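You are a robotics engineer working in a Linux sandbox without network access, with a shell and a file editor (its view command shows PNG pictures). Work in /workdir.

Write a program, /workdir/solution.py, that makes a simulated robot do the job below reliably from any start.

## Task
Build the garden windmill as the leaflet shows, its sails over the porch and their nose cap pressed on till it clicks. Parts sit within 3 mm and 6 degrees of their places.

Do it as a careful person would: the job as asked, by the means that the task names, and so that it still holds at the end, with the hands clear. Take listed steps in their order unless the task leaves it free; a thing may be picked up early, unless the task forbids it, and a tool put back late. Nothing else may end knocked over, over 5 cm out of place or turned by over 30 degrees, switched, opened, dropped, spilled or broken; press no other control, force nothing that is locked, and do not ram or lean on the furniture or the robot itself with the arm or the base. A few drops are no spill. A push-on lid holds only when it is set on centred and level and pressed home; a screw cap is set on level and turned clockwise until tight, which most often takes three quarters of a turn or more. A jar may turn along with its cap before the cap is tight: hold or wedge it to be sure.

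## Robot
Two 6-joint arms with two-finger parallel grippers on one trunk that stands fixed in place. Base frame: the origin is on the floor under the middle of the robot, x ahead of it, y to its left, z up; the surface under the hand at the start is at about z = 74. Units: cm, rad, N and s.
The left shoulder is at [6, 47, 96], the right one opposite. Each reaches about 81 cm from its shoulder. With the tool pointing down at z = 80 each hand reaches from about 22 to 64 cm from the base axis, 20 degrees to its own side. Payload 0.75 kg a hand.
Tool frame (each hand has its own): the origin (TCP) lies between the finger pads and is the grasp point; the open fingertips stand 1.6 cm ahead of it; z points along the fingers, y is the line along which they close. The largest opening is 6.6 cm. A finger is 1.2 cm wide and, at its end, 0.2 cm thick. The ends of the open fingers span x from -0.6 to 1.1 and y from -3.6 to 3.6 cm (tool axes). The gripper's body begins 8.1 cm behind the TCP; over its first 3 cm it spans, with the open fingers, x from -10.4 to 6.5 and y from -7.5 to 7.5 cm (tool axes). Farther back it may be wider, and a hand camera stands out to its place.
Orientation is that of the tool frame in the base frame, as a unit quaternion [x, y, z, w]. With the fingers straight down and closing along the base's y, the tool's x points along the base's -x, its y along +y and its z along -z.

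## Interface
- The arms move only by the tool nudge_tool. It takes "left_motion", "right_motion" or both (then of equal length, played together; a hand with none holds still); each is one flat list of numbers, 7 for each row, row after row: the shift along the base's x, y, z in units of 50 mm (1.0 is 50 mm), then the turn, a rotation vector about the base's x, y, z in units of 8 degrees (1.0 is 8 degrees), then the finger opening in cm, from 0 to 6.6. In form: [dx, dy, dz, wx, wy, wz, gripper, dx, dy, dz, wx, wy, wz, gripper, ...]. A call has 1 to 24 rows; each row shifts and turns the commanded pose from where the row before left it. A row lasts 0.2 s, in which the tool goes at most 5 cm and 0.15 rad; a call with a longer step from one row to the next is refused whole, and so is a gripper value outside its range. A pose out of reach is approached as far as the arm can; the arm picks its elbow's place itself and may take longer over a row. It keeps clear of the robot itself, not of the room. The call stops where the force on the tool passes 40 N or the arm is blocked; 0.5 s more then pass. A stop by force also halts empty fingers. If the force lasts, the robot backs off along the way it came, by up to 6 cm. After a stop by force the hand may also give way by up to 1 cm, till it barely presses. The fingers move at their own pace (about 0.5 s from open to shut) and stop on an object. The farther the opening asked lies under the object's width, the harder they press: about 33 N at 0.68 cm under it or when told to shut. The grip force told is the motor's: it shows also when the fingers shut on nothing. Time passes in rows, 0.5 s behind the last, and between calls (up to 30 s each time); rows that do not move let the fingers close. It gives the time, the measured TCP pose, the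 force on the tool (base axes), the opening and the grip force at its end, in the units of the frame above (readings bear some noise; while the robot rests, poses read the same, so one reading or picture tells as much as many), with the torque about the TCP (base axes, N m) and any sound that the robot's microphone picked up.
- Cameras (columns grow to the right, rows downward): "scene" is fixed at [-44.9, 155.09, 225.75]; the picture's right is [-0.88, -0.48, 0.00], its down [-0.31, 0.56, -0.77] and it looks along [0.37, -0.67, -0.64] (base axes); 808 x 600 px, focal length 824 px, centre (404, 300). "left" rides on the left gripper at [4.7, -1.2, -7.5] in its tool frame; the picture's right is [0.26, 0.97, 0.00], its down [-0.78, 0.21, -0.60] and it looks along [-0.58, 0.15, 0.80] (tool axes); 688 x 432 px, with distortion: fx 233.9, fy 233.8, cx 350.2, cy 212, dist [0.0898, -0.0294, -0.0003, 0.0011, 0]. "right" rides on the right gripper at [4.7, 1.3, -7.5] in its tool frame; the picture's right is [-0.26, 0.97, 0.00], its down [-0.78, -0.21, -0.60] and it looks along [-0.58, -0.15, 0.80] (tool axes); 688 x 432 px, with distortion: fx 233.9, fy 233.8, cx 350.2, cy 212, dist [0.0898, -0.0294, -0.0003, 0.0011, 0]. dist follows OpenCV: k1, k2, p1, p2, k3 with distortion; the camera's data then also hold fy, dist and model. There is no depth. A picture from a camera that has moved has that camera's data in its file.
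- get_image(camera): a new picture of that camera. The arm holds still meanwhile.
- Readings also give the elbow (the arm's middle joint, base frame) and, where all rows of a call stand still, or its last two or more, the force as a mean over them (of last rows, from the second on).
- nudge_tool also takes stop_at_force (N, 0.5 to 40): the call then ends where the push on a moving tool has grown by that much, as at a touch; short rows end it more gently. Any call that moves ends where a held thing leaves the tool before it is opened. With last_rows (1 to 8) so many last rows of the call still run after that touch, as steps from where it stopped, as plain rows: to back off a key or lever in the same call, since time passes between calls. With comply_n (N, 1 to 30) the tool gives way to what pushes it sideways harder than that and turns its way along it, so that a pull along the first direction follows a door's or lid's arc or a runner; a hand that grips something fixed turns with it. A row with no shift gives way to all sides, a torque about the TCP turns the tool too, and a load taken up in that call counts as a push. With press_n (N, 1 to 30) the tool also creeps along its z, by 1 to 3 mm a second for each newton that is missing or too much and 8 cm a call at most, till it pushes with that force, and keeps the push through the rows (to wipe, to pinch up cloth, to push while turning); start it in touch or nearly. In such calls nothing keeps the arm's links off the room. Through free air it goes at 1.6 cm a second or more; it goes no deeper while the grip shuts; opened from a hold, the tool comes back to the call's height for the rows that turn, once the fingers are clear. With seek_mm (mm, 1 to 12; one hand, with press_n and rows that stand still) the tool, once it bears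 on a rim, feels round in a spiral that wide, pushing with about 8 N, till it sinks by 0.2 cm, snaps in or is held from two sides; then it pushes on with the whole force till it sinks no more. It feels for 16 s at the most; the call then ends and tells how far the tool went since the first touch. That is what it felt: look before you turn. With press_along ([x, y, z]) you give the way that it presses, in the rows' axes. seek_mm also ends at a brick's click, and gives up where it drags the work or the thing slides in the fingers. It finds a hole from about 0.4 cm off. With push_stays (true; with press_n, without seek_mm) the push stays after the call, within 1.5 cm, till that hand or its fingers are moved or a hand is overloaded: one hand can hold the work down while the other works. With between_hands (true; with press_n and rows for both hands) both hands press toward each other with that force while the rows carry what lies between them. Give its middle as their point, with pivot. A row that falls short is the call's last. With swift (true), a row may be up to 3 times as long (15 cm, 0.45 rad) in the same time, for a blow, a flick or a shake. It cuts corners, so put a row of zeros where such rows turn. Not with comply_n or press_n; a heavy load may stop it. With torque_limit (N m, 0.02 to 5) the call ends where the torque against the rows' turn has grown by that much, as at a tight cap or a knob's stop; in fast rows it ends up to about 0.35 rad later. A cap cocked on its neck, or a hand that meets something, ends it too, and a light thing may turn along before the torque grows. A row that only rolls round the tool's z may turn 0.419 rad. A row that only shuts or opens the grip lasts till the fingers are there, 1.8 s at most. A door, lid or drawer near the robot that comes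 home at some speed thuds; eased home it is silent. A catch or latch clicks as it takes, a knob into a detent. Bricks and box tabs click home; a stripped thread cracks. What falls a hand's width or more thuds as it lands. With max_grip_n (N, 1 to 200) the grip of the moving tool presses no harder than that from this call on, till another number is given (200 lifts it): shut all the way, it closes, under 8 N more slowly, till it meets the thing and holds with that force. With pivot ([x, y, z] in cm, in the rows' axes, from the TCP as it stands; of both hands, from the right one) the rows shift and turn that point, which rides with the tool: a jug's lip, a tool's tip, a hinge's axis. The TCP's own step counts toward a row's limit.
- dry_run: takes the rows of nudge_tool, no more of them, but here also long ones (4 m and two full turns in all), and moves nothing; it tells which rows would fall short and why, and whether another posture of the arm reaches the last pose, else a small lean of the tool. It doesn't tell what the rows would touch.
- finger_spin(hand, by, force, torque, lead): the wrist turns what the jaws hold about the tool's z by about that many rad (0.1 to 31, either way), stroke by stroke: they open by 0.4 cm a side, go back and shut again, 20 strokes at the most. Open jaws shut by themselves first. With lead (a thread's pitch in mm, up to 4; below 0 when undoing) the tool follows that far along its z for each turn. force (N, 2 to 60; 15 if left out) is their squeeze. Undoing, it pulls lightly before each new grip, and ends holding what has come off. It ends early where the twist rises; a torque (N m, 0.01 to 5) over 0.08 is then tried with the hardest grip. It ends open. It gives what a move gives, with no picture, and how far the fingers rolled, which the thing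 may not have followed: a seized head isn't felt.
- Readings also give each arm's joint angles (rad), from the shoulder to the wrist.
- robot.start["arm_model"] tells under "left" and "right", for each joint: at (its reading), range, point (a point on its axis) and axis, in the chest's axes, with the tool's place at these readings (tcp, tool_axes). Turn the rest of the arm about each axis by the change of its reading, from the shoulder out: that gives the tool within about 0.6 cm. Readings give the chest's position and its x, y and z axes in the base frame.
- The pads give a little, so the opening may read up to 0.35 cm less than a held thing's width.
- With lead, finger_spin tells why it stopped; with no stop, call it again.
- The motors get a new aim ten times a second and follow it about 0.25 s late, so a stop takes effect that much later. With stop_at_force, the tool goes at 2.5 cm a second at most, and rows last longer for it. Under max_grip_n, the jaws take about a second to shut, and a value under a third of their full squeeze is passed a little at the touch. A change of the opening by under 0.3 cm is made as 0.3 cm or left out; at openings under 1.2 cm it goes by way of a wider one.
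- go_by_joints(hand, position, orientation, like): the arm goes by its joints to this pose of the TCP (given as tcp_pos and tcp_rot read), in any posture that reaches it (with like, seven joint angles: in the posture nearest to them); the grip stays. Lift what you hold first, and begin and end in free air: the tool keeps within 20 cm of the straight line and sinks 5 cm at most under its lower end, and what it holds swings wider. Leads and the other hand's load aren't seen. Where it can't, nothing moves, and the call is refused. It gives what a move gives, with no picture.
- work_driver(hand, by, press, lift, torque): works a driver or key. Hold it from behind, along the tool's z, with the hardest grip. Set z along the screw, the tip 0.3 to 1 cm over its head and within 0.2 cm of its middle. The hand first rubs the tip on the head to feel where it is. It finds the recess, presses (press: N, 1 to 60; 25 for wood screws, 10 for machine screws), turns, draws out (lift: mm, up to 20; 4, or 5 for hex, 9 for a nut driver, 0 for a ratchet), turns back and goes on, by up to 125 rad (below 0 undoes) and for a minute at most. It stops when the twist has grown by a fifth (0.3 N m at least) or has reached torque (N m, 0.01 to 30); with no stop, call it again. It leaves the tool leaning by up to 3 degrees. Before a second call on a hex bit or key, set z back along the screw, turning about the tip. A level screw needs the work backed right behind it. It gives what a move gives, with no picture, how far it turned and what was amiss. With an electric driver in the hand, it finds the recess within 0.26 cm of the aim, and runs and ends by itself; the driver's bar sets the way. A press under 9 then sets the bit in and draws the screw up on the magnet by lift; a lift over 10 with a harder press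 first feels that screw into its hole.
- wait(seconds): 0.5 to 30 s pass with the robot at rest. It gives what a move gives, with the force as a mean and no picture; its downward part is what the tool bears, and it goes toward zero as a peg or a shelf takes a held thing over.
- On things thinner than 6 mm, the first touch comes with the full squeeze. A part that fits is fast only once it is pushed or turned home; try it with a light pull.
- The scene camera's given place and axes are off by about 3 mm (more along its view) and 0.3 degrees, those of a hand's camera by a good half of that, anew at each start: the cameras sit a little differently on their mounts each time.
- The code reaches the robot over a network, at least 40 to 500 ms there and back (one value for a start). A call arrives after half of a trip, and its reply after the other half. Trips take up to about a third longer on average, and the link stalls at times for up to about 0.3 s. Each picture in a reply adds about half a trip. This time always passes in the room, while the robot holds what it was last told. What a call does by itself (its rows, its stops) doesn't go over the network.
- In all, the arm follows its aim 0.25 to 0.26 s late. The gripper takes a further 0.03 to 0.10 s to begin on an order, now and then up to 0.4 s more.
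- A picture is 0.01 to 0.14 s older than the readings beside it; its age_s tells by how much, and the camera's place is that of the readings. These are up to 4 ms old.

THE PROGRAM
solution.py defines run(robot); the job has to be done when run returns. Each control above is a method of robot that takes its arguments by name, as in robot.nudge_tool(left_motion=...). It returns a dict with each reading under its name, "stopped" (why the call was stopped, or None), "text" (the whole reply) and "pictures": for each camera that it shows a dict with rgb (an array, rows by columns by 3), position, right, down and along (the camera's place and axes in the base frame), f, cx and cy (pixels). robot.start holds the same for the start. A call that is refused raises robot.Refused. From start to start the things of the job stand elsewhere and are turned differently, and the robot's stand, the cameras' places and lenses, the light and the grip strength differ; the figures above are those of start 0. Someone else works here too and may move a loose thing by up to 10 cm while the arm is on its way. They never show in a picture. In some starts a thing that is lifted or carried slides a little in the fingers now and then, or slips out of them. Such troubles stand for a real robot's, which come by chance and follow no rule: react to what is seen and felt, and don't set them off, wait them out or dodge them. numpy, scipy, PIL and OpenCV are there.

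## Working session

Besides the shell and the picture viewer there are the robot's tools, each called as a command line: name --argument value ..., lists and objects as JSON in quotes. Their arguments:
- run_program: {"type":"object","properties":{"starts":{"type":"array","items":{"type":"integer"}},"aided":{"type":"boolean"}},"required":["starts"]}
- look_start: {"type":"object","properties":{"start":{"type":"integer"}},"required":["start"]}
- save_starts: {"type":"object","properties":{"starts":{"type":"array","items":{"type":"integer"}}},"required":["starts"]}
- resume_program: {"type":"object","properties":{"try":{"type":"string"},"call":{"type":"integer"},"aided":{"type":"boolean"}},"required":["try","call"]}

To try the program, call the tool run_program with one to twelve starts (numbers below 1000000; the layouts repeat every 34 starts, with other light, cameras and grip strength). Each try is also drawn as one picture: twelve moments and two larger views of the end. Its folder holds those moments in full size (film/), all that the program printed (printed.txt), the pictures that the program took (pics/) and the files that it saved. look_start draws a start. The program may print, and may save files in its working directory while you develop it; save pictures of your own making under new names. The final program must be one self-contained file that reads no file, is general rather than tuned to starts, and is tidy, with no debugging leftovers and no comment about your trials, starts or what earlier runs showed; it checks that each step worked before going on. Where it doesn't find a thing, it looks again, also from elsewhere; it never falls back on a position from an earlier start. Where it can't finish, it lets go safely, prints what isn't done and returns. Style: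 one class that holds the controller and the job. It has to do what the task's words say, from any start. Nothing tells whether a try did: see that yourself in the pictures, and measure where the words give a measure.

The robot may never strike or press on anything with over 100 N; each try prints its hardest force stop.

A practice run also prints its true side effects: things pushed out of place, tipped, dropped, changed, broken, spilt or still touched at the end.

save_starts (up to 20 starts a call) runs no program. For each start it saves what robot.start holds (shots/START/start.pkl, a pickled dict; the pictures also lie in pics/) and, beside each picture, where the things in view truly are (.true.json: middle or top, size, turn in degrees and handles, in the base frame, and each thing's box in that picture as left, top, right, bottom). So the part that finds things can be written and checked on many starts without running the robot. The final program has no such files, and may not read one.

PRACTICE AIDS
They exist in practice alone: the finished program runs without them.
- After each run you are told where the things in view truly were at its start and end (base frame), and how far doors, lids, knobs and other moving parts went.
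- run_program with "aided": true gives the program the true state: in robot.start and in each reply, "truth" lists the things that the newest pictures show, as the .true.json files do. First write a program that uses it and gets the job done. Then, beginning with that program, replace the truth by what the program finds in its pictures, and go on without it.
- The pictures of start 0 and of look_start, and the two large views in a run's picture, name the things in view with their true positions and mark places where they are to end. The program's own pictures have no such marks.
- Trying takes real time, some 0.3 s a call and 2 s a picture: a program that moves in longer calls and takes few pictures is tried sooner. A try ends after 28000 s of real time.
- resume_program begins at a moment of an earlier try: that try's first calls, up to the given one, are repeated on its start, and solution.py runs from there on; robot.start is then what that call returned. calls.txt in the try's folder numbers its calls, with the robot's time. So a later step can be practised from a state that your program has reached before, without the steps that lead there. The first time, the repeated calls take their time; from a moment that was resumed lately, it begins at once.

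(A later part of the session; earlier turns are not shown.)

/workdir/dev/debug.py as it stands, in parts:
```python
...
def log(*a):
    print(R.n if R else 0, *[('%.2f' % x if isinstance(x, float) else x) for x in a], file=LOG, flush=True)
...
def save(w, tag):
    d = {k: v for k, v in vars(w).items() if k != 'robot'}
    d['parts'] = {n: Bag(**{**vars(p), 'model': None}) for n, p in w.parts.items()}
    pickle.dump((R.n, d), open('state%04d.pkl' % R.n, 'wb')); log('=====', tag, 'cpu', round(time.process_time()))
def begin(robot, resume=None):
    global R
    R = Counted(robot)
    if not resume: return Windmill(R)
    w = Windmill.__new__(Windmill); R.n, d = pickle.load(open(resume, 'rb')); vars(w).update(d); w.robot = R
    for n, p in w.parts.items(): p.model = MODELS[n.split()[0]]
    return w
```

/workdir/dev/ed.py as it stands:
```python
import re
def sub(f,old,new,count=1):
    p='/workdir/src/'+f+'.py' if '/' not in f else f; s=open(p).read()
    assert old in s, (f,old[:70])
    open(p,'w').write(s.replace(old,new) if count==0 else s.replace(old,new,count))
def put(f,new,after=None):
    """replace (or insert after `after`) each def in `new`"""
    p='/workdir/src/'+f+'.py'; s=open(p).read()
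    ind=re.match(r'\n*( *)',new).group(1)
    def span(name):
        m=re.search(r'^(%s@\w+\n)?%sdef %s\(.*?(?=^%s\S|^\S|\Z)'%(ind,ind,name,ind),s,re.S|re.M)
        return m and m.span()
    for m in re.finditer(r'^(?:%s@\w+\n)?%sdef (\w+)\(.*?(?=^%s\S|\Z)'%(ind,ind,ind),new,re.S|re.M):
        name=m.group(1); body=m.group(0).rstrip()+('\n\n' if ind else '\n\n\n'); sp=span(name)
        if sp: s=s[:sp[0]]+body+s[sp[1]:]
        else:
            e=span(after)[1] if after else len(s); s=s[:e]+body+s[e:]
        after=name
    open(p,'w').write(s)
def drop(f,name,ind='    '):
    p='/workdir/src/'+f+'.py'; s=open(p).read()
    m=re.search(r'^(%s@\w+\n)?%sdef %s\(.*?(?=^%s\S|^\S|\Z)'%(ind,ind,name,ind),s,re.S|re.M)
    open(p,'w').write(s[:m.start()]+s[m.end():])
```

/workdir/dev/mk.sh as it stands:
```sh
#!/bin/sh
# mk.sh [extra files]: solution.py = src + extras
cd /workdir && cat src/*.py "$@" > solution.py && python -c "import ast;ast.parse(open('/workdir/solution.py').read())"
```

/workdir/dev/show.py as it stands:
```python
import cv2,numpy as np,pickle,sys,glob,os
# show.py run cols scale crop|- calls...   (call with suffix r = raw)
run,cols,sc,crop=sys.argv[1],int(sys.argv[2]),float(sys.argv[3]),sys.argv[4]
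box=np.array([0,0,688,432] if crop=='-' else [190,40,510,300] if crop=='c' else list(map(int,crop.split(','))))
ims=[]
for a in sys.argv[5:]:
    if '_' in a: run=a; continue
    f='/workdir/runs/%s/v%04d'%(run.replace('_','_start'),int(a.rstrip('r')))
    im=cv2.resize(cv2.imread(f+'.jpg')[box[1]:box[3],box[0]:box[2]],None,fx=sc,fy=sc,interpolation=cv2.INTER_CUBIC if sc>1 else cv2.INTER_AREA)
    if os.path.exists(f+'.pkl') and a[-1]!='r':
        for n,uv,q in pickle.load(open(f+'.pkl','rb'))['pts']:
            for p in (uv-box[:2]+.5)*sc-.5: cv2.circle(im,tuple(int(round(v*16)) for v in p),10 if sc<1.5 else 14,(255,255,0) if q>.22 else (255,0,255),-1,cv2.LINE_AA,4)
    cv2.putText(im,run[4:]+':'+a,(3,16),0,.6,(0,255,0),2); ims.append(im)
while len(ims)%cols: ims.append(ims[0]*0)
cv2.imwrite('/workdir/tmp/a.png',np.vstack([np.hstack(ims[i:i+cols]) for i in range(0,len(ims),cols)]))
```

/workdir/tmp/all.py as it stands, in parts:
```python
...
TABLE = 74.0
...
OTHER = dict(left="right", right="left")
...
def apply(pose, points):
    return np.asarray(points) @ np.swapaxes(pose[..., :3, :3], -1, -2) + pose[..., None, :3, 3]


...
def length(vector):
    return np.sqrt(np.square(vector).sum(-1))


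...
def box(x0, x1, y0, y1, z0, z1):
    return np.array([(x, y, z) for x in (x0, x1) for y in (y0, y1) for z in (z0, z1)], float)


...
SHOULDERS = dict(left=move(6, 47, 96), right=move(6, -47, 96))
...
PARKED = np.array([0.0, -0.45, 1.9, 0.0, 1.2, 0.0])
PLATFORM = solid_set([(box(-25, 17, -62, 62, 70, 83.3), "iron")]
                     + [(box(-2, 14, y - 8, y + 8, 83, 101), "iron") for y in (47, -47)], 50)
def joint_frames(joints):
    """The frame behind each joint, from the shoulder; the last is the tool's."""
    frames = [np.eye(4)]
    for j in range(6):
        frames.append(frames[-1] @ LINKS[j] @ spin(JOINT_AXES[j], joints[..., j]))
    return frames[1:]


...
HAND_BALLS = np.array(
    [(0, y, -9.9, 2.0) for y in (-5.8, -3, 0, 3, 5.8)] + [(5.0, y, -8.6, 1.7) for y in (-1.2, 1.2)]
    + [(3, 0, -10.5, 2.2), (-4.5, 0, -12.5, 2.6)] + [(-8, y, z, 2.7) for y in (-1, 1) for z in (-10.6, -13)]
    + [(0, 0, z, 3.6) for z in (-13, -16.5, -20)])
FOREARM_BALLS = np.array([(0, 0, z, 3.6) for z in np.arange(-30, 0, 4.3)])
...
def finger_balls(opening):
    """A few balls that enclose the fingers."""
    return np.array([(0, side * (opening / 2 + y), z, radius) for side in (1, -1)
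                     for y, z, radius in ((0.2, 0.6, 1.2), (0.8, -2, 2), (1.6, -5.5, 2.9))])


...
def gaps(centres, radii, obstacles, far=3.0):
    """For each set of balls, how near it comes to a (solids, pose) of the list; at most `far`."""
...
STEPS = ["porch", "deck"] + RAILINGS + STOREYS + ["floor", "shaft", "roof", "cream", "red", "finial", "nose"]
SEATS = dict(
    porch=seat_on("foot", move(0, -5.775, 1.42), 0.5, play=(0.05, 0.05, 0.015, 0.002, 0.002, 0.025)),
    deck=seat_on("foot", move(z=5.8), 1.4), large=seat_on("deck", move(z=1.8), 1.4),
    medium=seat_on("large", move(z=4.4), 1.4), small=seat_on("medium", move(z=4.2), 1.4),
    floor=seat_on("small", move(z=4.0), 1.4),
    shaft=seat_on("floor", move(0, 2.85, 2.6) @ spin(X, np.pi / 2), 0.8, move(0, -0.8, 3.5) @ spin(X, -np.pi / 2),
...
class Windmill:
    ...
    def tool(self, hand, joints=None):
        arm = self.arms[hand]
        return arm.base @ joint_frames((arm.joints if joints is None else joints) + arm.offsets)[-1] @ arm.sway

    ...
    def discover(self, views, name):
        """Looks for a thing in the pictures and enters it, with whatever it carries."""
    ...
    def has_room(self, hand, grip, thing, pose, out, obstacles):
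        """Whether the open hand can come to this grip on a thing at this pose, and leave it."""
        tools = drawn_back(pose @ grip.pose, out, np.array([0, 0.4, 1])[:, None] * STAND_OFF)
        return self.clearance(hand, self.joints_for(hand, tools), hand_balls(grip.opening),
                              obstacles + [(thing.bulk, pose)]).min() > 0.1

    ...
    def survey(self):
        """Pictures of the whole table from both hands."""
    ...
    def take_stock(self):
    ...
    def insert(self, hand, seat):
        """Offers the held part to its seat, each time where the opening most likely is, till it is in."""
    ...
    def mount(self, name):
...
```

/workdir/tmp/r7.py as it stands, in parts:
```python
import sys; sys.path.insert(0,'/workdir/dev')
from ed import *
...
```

run_program --starts '[28]'

```text
start 28: the program ran to its end; ended at 66 s after 44 calls; force stops 0; side effects: none; picture: runs/028_start28/film.png
truly, at the start (base frame, cm): windmill foot middle [36.1, -10.9, 77.6], turned 1.0 degrees; porch middle [41.2, 0.7, 75.9], turned -57.0 degrees; stage deck middle [52.7, 9.7, 75.6], turned -88.0 degrees; white railing middle [26.5, 17.4, 76.6], turned -88.0 degrees; white railing middle [26.7, 10.4, 76.6], turned -88.0 degrees; white railing middle [29.9, 17.5, 76.6], turned -88.0 degrees; white railing middle [30.1, 10.5, 76.6], turned -88.0 degrees; white railing middle [33.3, 17.6, 76.6], turned -88.0 degrees; white railing middle [33.5, 10.6, 76.6], turned -88.0 degrees; white railing middle [36.7, 17.7, 76.6], turned -88.0 degrees; white railing middle [36.9, 10.7, 76.6], turned -88.0 degrees; large thatched storey middle [58.7, 26.8, 76.9], turned -157.0 degrees; medium thatched storey middle [42.7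, 31.0, 76.8], turned -57.0 degrees; small thatched storey middle [29.7, 28.4, 76.7], turned -113.0 degrees; green cap floor middle [33.5, -24.2, 75.3], turned -88.0 degrees; windshaft middle [34.6, -45.7, 80.0], turned -107.0 degrees
truly, at the end (base frame, cm): windmill foot middle [36.1, -10.9, 77.6], turned 1.0 degrees; porch middle [41.2, 0.7, 75.9], turned -57.0 degrees; stage deck middle [52.7, 9.7, 75.6], turned -88.0 degrees; white railing middle [26.5, 17.4, 76.6], turned -88.0 degrees; white railing middle [26.7, 10.4, 76.6], turned -88.0 degrees; white railing middle [29.9, 17.5, 76.6], turned -88.0 degrees; white railing middle [30.1, 10.5, 76.6], turned -88.0 degrees; white railing middle [33.3, 17.6, 76.6], turned -88.0 degrees; white railing middle [33.5, 10.6, 76.6], turned -88.0 degrees; white railing middle [36.7, 17.7, 76.6], turned -88.0 degrees; white railing middle [36.9, 10.7, 76.6], turned -88.0 degrees; large thatched storey middle [58.7, 26.8, 76.9], turned -157.0 degrees; medium thatched storey middle [42.7, 31.0, 76.8], turned -57.0 degrees; small thatched storey middle [29.7, 28.4, 76.7], turned -113.0 degrees; green cap floor middle [33.5, -24.2, 75.3], turned -88.0 degrees; windshaft middle [34.6, -45.7, 80.0], turned -107.0 degrees
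```

```bash
cd /workdir && cut -c1-230 runs/028_start28/log.txt
```

```text
5 77 0 0 18 [20.15 30.   77.  ] -0.07 [17.35 33.95 82.5 ] 0.42 rm would meet the robot's body; short by 0.9 cm and 0.0 rad; no clear posture reaches the last pose from here)
6 77 0 35 10 [27.35 30.   77.  ] -0.88 [18.32 28.8  81.18] 2.20 rm would meet the robot's body; short by 1.0 cm and 0.0 rad; no clear posture reaches the last pose from here)
7 77 70 0 14 [23.75 30.   77.  ] -0.55 [16.87 30.48 82.5 ] 0.42 rm would meet the robot's body; short by 1.0 cm and 0.0 rad; no clear posture reaches the last pose from here)
8 77 70 35 8 [29.15 30.   77.  ] -0.49 [19.01 28.02 81.98] 2.50 rm would meet the robot's body; short by 0.9 cm and 0.0 rad; no clear posture reaches the last pose from here)
9 77 -100 0 14 [23.75 30.   77.  ] -0.33 [17.08 31.56 82.3 ] 0.41 rm would meet the robot's body; short by 0.8 cm and 0.0 rad; no clear posture reaches the last pose from here)
10 77 150 0 15 [22.85 30.   77.  ] -0.05 [17.36 34.11 82.3 ] 0.41 rm would meet the robot's body; short by 0.7 cm and 0.0 rad; no clear posture reaches the last pose from here)
11 77 150 35 4 [32.75 30.   77.  ] -0.99 [19.21 26.87 83.39] 3.20 rm would meet the robot's body; short by 1.1 cm and 0.0 rad; no clear posture reaches the last pose from here)
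12 81 0 0 19 [19.25 30.   81.  ] 0.27 [17.43 33.77 83.84] 0.26 rm would meet the robot's body; short by 0.7 cm and 0.0 rad; no clear posture reaches the last pose from here)
13 81 0 35 11 [26.45 30.   81.  ] -0.32 [17.42 28.8  85.18] 2.20 rm would meet the robot's body; short by 0.4 cm and 0.0 rad; no clear posture reaches the last pose from here)
14 81 70 0 15 [22.85 30.   81.  ] 0.26 [17.5  29.9  83.44] 0.24 rm would meet the robot's body; short by 0.9 cm and 0.0 rad; no clear posture reaches the last pose from here)
15 81 70 35 9 [28.25 30.   81.  ] 0.18 [18.11 28.02 85.98] 2.50 rm would meet the robot's body; short by 0.9 cm and 0.0 rad; no clear posture reaches the last pose from here)
16 81 -100 0 15 [22.85 30.   81.  ] 0.35 [17.59 30.67 83.44] 0.24 rm would meet the robot's body; short by 0.8 cm and 0.0 rad; no clear posture reaches the last pose from here)
17 81 -100 35 1 [35.45 30.   81.  ] 3.68 [ 21.28  32.56 104.99] 3.60 ts end (1 is at the shoulder); short by 14.1 cm and 0.0 rad; no clear posture reaches the last pose from here)
18 81 150 0 16 [21.95 30.   81.  ] 0.48 [17.74 33.69 84.05] 0.28 rm would meet the robot's body; short by 0.4 cm and 0.0 rad; no clear posture reaches the last pose from here)
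19 81 150 35 5 [31.85 30.   81.  ] -0.51 [19.69 26.87 85.42] 3.20 rm would meet the robot's body; short by 0.5 cm and 0.0 rad; no clear posture reaches the last pose from here)
22 ('arms', 0, 0) 6 [ 44.9    7.05 100.  ] clear [3.] plat 8.53 [ 25.6   26.87 108.08] 3.60 left hand would fall short: row 6, 7, 8, 9, 10, 11, 12, 13, 14, 15, 16, 17, 18, 19, 20, 21, 22, 23, 24 (row 6:
23 ('arms', -50, 0) 6 [ 44.9    7.05 100.  ] clear [3.] plat 8.53 [ 25.6   26.87 108.08] 3.60 left hand would fall short: row 6, 7, 8, 9, 10, 11, 12, 13, 14, 15, 16, 17, 18, 19, 20, 21, 22, 23, 24 (row 6:
24 ('arms', -100, 60) 25 [ 41.1  -10.05 100.  ] clear [-2.37] plat 8.42 [ 23.52  28.6  113.02] 3.60 every row is in reach
25 ('arms', -130, 70) 16 [ 42.9   -1.95 100.  ] clear [2.81] plat 12.99 [ 30.59  29.64 101.44] 3.60 left hand would fall short: row 16, 17, 18, 20, 22, 23 (row 16: joint 2 at its end (1 is at the shoulder); sho
```

```bash
cd /workdir && cat > tmp/e.py <<'EOF'
import sys,re; sys.path.insert(0,'/workdir/dev')
from ed import *
sub('c_arm','box(-25, 17, -62, 62, 70, 83.3)','box(-25, 17.8, -62, 62, 70, 84.3)')
put('g_plan','''
    def arm_balls(self, hand, postures, balls, told=False):
        """Centres, for each posture, and radii of the forearm's balls and of these, which ride with the tool.

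        They are where they are believed to be, or where the robot's own readings tell.
        """
        arm = self.arms[hand]
        base, frames = (SHOULDERS[hand], joint_frames(postures)) if told else (arm.base, joint_frames(postures + arm.offsets))
        centres = [apply(base @ frames[j], some[:, :3]) for j, some in ((3, FOREARM_BALLS), (5, balls))]
        return np.concatenate(centres, -2), np.r_[FOREARM_BALLS[:, 3], balls[:, 3]]

    def clearance(self, hand, postures, balls, obstacles, alone=False):
        """For each posture, how near the arm comes to the obstacles, the table, the robot's base or the other arm."""
        centres, radii = self.arm_balls(hand, postures, balls)
        gap = np.min([gaps(centres, radii, obstacles), (centres[..., Z] - radii).min(1) - TABLE,
                      gaps(*self.arm_balls(hand, postures, balls, True), [(PLATFORM, np.eye(4))])], axis=0)
        other = self.arms[OTHER[hand]]
        theirs = self.arm_balls(OTHER[hand], other.joints, np.vstack([HAND_BALLS, finger_balls(other.width)]))
        for centre, size in () if alone or other.parked else zip(*theirs):
            near = length(centres[:, -1] - centre) < 35
            gap[near] = np.minimum(gap[near], (length(centres[near] - centre) - radii).min(1) - size - 0.5)
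        return gap
''')
sub('g_plan','obstacles + [(thing.bulk, pose)]).min()','obstacles + [(thing.bulk, pose)], alone=True).min()')
sub('g_plan','if alone or other.parked else','if alone else')
EOF
python tmp/e.py
cat > tmp/exp.py <<'EOF'
def run(robot):
    w=begin(robot); w.take_stock()
    for n in STEPS[:-2]:
        save(w,n); R.watch=[n]+([SEATS[n].on] if SEATS[n].yields else [])
        try: w.mount(n)
        except RuntimeError as e:
            log('FAIL',n,e)
            if 'no hand' in str(e) and ('rail' in n or n=='porch'): continue
            if 'not where' in str(e):
                del w.parts[n]; w.discover(w.survey(),n); w.mount(n); continue
            break
EOF
dev/mk.sh dev/debug.py tmp/exp.py
```

```text
(no output)
```

run_program --starts '[28,33,7]' --aided true

```text
start 28: the program ran to its end; ended at 178 s after 106 calls; force stops 0; side effects: mill rail8 is still touched; picture: runs/029_start28/film.png
truly, at the start (base frame, cm): windmill foot middle [36.1, -10.9, 77.6], turned 1.0 degrees; porch middle [41.2, 0.7, 75.9], turned -57.0 degrees; stage deck middle [52.7, 9.7, 75.6], turned -88.0 degrees; white railing middle [26.5, 17.4, 76.6], turned -88.0 degrees; white railing middle [26.7, 10.4, 76.6], turned -88.0 degrees; white railing middle [29.9, 17.5, 76.6], turned -88.0 degrees; white railing middle [30.1, 10.5, 76.6], turned -88.0 degrees; white railing middle [33.3, 17.6, 76.6], turned -88.0 degrees; white railing middle [33.5, 10.6, 76.6], turned -88.0 degrees; white railing middle [36.7, 17.7, 76.6], turned -88.0 degrees; white railing middle [36.9, 10.7, 76.6], turned -88.0 degrees; large thatched storey middle [58.7, 26.8, 76.9], turned -157.0 degrees; medium thatched storey middle [42.7,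 31.0, 76.8], turned -57.0 degrees; small thatched storey middle [29.7, 28.4, 76.7], turned -113.0 degrees; green cap floor middle [33.5, -24.2, 75.3], turned -88.0 degrees; windshaft middle [34.6, -45.7, 80.0], turned -107.0 degrees
truly, at the end (base frame, cm): windmill foot middle [36.1, -10.9, 77.6], turned 1.0 degrees; stage deck middle [36.1, -10.9, 81.4], turned -179.0 degrees; white railing middle [26.5, 17.4, 76.6], turned -88.0 degrees; white railing middle [26.7, 10.4, 76.6], turned -88.0 degrees; white railing middle [29.9, 17.5, 76.6], turned -88.0 degrees; white railing middle [30.1, 10.5, 76.6], turned -88.0 degrees; white railing middle [33.3, 17.6, 76.6], turned -88.0 degrees; white railing middle [33.5, 10.6, 76.6], turned -88.0 degrees; white railing middle [36.7, 17.7, 76.6], turned -88.0 degrees; white railing middle [36.9, 10.8, 80.2], turned -88.0 degrees; large thatched storey middle [58.7, 26.8, 76.9], turned -157.0 degrees; medium thatched storey middle [42.7, 31.0, 76.8], turned -57.0 degrees; small thatched storey middle [29.7, 28.4, 76.7], turned -113.0 degrees; green cap floor middle [33.5, -24.2, 75.3], turned -88.0 degrees; windshaft middle [34.6, -45.7, 80.0], turned -107.0 degrees; cap roof middle [32.3, -33.2, 76.0], turned 7.0 degrees

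start 33: the program ran to its end; ended at 132 s after 97 calls; force stops 0; side effects: mill rail8 is still touched; picture: runs/029_start33/film.png
truly, at the start (base frame, cm): windmill foot middle [48.9, -1.4, 77.6], turned -71.0 degrees; porch middle [31.1, -1.9, 75.9], turned 40.0 degrees; stage deck middle [55.5, 20.1, 75.6], turned -171.0 degrees; white railing middle [23.5, 19.0, 76.6], turned -89.0 degrees; white railing middle [23.7, 12.0, 76.6], turned -89.0 degrees; white railing middle [26.9, 19.1, 76.6], turned -89.0 degrees; white railing middle [27.1, 12.1, 76.6], turned -89.0 degrees; white railing middle [30.3, 19.1, 76.6], turned -89.0 degrees; white railing middle [30.5, 12.1, 76.6], turned -89.0 degrees; white railing middle [33.7, 19.2, 76.6], turned -89.0 degrees; white railing middle [33.9, 12.2, 76.6], turned -89.0 degrees; large thatched storey middle [48.4, 40.5, 76.9], turned 39.0 degrees; medium thatched storey middle [36.2, 35.9, 76.8], turned -71.0 degrees; small thatched storey middle [25.0, 38.8, 76.7], turned 95.0 degrees; green cap floor middle [34.9, -20.0, 75.3], turned -169.0 degrees; windshaft middle [42.6, -43.7, 80.0], turned -48.0 degrees
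truly, at the end (base frame, cm): windmill foot middle [48.9, -1.4, 77.6], turned -71.0 degrees; stage deck middle [48.9, -1.5, 81.4], turned 109.0 degrees; white railing middle [23.5, 19.0, 76.6], turned -89.0 degrees; white railing middle [23.7, 12.0, 76.6], turned -89.0 degrees; white railing middle [26.9, 19.0, 76.6], turned -89.0 degrees; white railing middle [27.1, 12.1, 76.6], turned -89.0 degrees; white railing middle [30.3, 19.1, 76.6], turned -89.0 degrees; white railing middle [30.5, 12.1, 76.6], turned -89.0 degrees; white railing middle [33.7, 19.2, 76.6], turned -89.0 degrees; white railing middle [41.7, -4.0, 85.0], turned -71.0 degrees; large thatched storey middle [48.4, 40.5, 76.9], turned 39.0 degrees; medium thatched storey middle [36.2, 35.9, 76.8], turned -71.0 degrees; small thatched storey middle [25.0, 38.8, 76.7], turned 95.0 degrees; green cap floor middle [34.9, -20.0, 75.3], turned -169.0 degrees; windshaft middle [42.6, -43.7, 80.0], turned -48.0 degrees; cap roof middle [38.1, -29.8, 76.0], turned 71.0 degrees

start 7: the program crashed; ended at 178 s after 124 calls; force stops 0; side effects: none; picture: runs/029_start7/film.png
truly, at the start (base frame, cm): windmill foot middle [48.5, 3.7, 77.6], turned -75.0 degrees; porch middle [24.2, 0.1, 75.9], turned 155.0 degrees; stage deck middle [46.7, 28.3, 75.6], turned -4.0 degrees; white railing middle [23.5, 31.2, 76.6], turned -96.0 degrees; white railing middle [22.8, 24.2, 76.6], turned -96.0 degrees; white railing middle [26.9, 30.8, 76.6], turned -96.0 degrees; white railing middle [26.2, 23.8, 76.6], turned -96.0 degrees; white railing middle [30.3, 30.4, 76.6], turned -96.0 degrees; white railing middle [29.5, 23.4, 76.6], turned -96.0 degrees; white railing middle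 [33.7, 30.0, 76.6], turned -96.0 degrees; white railing middle [32.9, 23.1, 76.6], turned -96.0 degrees; large thatched storey middle [58.3, 53.3, 76.9], turned -148.0 degrees; medium thatched storey middle [41.4, 44.1, 76.8], turned -83.0 degrees; small thatched storey middle [29.7, 48.0, 76.7], turned 121.0 degrees; green cap floor middle [33.7, -6.3, 75.3], turned -136.0 degrees; windshaft middle [34.1, -40.0, 80.0], turned -113.0 degrees
truly, at the end (base frame, cm): windmill foot middle [48.5, 3.7, 77.6], turned -75.0 degrees; porch middle [43.0, 2.1, 77.3], turned -75.0 degrees; stage deck middle [48.5, 3.6, 81.4], turned -165.0 degrees; white railing middle [23.5, 31.2, 76.6], turned -96.0 degrees; white railing middle [22.8, 24.2, 76.6], turned -96.0 degrees; white railing middle [26.9, 30.8, 76.6], turned -96.0 degrees; white railing middle [26.2, 23.8, 76.6], turned -96.0 degrees; white railing middle [30.3, 30.4, 76.6], turned -96.0 degrees; white railing middle [29.5, 23.4, 76.6], turned -96.0 degrees; white railing middle [33.7, 30.0, 76.6], turned -96.0 degrees; white railing middle [32.9, 23.1, 76.6], turned -96.0 degrees; large thatched storey middle [58.3, 53.3, 76.9], turned -148.0 degrees; medium thatched storey middle [41.4, 44.1, 76.8], turned -83.0 degrees; small thatched storey middle [29.7, 48.0, 76.7], turned 121.0 degrees; green cap floor middle [33.7, -6.3, 75.3], turned -136.0 degrees; windshaft middle [34.1, -40.0, 80.0], turned -113.0 degrees
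Traceback (most recent call last):
  File "solution.py", line 1602, in run
    try: w.mount(n)
         ~~~~~~~^^^
  File "solution.py", line 1543, in mount
    self.pick(name, hand, plan.grip)
    ~~~~~~~~~^^^^^^^^^^^^^^^^^^^^^^^
  File "solution.py", line 1439, in pick
    raise RuntimeError(f"the {name} is not where it was")
RuntimeError: the railing 1 is not where it was

During handling of the above exception, another exception occurred:

Traceback (most recent call last):
  File "solution.py", line 1607, in run
    del w.parts[n]; w.discover(w.survey(),n); w.mount(n); continue
                    ~~~~~~~~~~^^^^^^^^^^^^^^
  File "solution.py", line 1145, in discover
    found = self.locate(views, "full " + name if name in ("rack", "block") else name,
  File "solution.py", line 1083, in locate
    thing, best = MODELS[name] if name in MODELS else self.parts[name].model, None
                                                      ~~~~~~~~~~^^^^^^
KeyError: 'railing 1'
```

```bash
cd /workdir; for s in 28 33 7; do grep "=====\|plan\|FAIL\|NOTE\| left [a-z]* *[0-9]* [TF]\|upset" runs/029_start$s/log.txt | cut -c1-150; done
```

```text
26 ===== porch cpu 10
26 plan porch right 0.38 2.60 0.17
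62 left porch True [-0.01  0.04  0.03 -0.01 -0.    0.  ]
62 ===== deck cpu 12
62 plan deck left 0.63 3.00 0.50
97 left deck True [ 0.04  0.04  0.08 -0.    0.    0.  ]
97 ===== railing 1 cpu 14
97 plan railing 1 right 0.85 0.50 -0.50
106 FAIL railing 1 the railing 1 is not in the hand
26 ===== porch cpu 10
26 plan porch right 0.25 2.60 0.17
52 left porch True [-0.02  0.04  0.08 -0.01  0.   -0.  ]
52 ===== deck cpu 11
52 plan deck left 0.58 3.00 0.50
66 upset deck 0.30 [ 0.3   0.   -0.15  0.   -0.06 -0.  ]
86 left deck True [ 0.    0.06  0.08 -0.   -0.    0.  ]
86 ===== railing 1 cpu 13
86 plan railing 1 left 0.47 0.50 -0.34
97 FAIL railing 1 the railing 1 is not in the hand
26 ===== porch cpu 10
26 plan porch left 0.40 2.60 0.17
62 left porch True [ 0.03  0.03  0.04 -0.    0.    0.  ]
62 ===== deck cpu 11
62 plan deck left 0.29 3.00 0.34
98 left deck True [ 0.03 -0.01  0.04 -0.   -0.    0.  ]
98 ===== railing 1 cpu 13
98 plan railing 1 left 0.35 0.50 -0.17
100 FAIL railing 1 the railing 1 is not where it was
```

```bash
cd /workdir && for s in 28 33 7; do sed -n '/= railing 1/,$p' runs/029_start$s/log.txt | grep -v "true.*deck" | cut -c1-150; done; python dev/show.py 029_28 3 2 c 100 103 106 029_33 94 97 029_7 100
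```

```text
97 ===== railing 1 cpu 14
97 plan railing 1 right 0.85 0.50 -0.50
100   look right rac:32 rai3:43 rai7:48 rai5:49 med:71 sma:65 rai4:37 rai2:47 rai8:36 rai6:11 rai1:40
100     true  railing [36.9, 10.7, 76.6] -88.00 0 [75.0, 78.2] err [-0.43 -0.25 -0.01]
103   look right rac:25 rai5:43 rai7:43 rai1:26 rai3:28 rai2:46 med:70 rai8:25 rai6:16
103     true  railing [36.9, 10.7, 76.6] -88.00 0 [75.0, 78.2] err [-0.42 -0.24 -0.01]
103 at grip [ 0.14 -0.01  0.05  0.    0.    0.  ]
106   look right rac:41 rai3:45 rai5:56 rai7:49 rai8:51 lar:81 rai6:39 rai4:39 rai2:20 rai1:21
106     true  railing [36.9, 10.8, 80.2] -88.00 1 [78.6, 81.8] err [-0.43 -0.39 -0.04]
106 FAIL railing 1 the railing 1 is not in the hand
86 ===== railing 1 cpu 13
86 plan railing 1 left 0.47 0.50 -0.34
89   look left rac:27 foo:24 rai7:47 rai3:36 rai5:43 dec:39 cre:48 flo:40 por:10 rai2:34 rai1:40
89     true  railing [33.9, 12.2, 76.6] -89.00 0 [75.0, 78.2] err [ 0.48 -0.68 -0.03]
92   look left rac:26 rai7:38 rai5:38 rai1:27 rai3:28 foo:30 rai2:31 flo:41 rai4:38 cre:51
92     true  railing [33.9, 12.2, 76.6] -89.00 0 [75.0, 78.2] err [ 0.48 -0.68 -0.03]
92 at grip [-0.13  0.03 -0.1  -0.    0.    0.  ]
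95   look left rac:34 foo:25 rai3:39 rai5:48 rai7:43 rai1:23
95     true  railing [34.0, 12.1, 80.2] -89.00 0 [78.6, 81.8] err [ 0.49 -0.62 -0.07]
95 held 0.38 [ 0.2   0.01  0.02  0.    0.   -0.  ]
97   look left dec:54 flo:54 red:62 rai1:11
97     true  railing [41.7, -4.0, 85.0] -71.00 0 [83.4, 86.6] err [ 0.35 -0.71  0.01]
97 FAIL railing 1 the railing 1 is not in the hand
98 ===== railing 1 cpu 13
98 plan railing 1 left 0.35 0.50 -0.17
100   look left rac:24 rai7:40 rai3:27 rai5:32 sma:60 rai2:39 rai1:21
100     true  railing [23.5, 31.2, 76.6] -96.00 0 [75.0, 78.2] err [-0.56 -0.2  -0.  ]
100 FAIL railing 1 the railing 1 is not where it was[ WARN:0@0.052] global loadsave.cpp:275 findDecoder imread_('/workdir/runs/029_start33/v0094.jpg'): can't open/read file: check file path/integrity
Traceback (most recent call last):
  File "/workdir/dev/show.py", line 9, in <module>
    im=cv2.resize(cv2.imread(f+'.jpg')[box[1]:box[3],box[0]:box[2]],None,fx=sc,fy=sc,interpolation=cv2.INTER_CUBIC if sc>1 else cv2.INTER_AREA)
                  ~~~~~~~~~~~~~~~~~~~~^^^^^^^^^^^^^^^^^^^^^^^^^^^^^
TypeError: 'NoneType' object is not subscriptable
```

View /workdir/tmp/a.png

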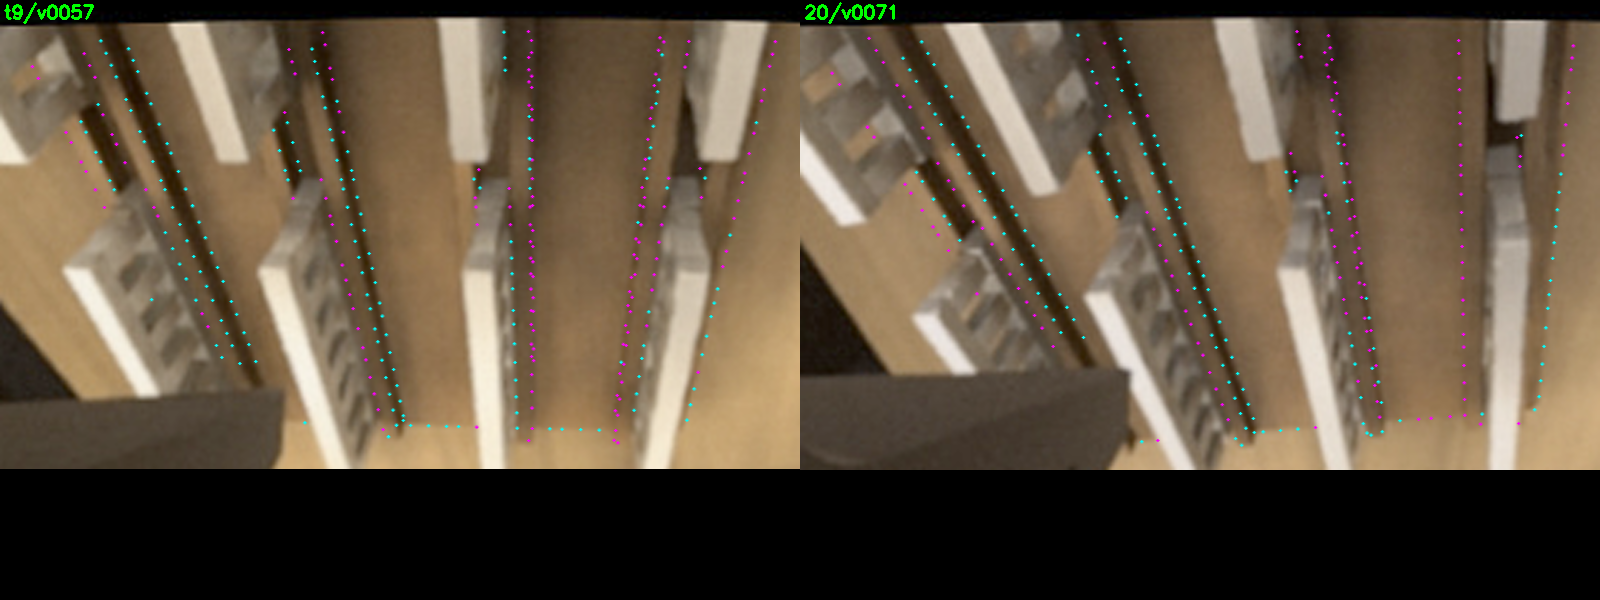

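```bash
cd /workdir && python dev/show.py 029_28 4 2.4 270,50,450,300 106 106r 029_33 95 95r 97 97r 029_7 100 100r
```

```text
(no output)
```

View /workdir/tmp/a.png

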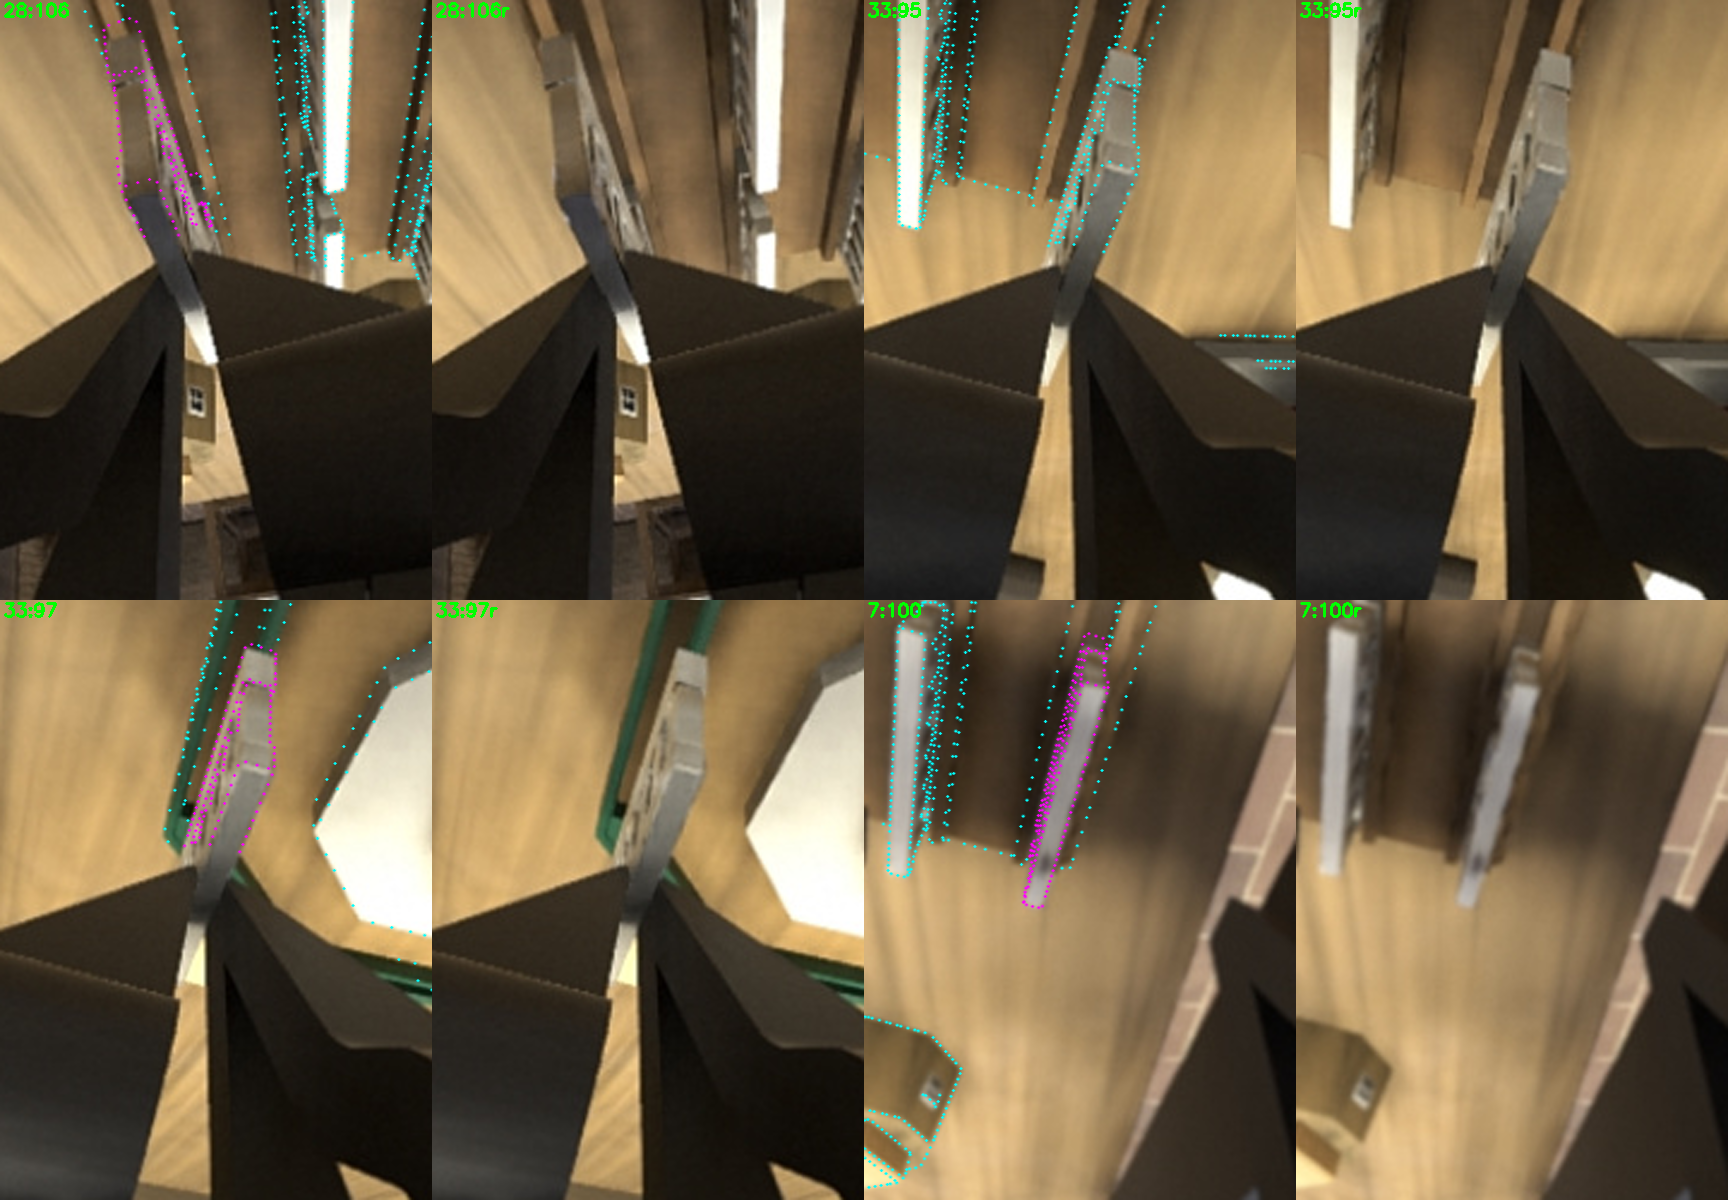

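```bash
cd /workdir && wc -l src/*.py dev/*.py
```

```text
    92 src/a_geom.py
   205 src/b_models.py
   139 src/c_arm.py
   340 src/d_vision.py
   383 src/e_belief.py
    98 src/f_motion.py
   131 src/g_plan.py
   162 src/h_job.py
    65 dev/ba.py
    76 dev/base.py
    47 dev/debug.py
    26 dev/det.py
    43 dev/dims.py
    23 dev/ed.py
    10 dev/fing.py
    19 dev/kerr.py
    30 dev/kreg.py
    58 dev/lib.py
    15 dev/mont.py
     8 dev/o1.py
    30 dev/paint.py
    19 dev/plan0.py
    68 dev/refit.py
    84 dev/shapes.py
    15 dev/show.py
   136 dev/vcore.py
  2322 total
```

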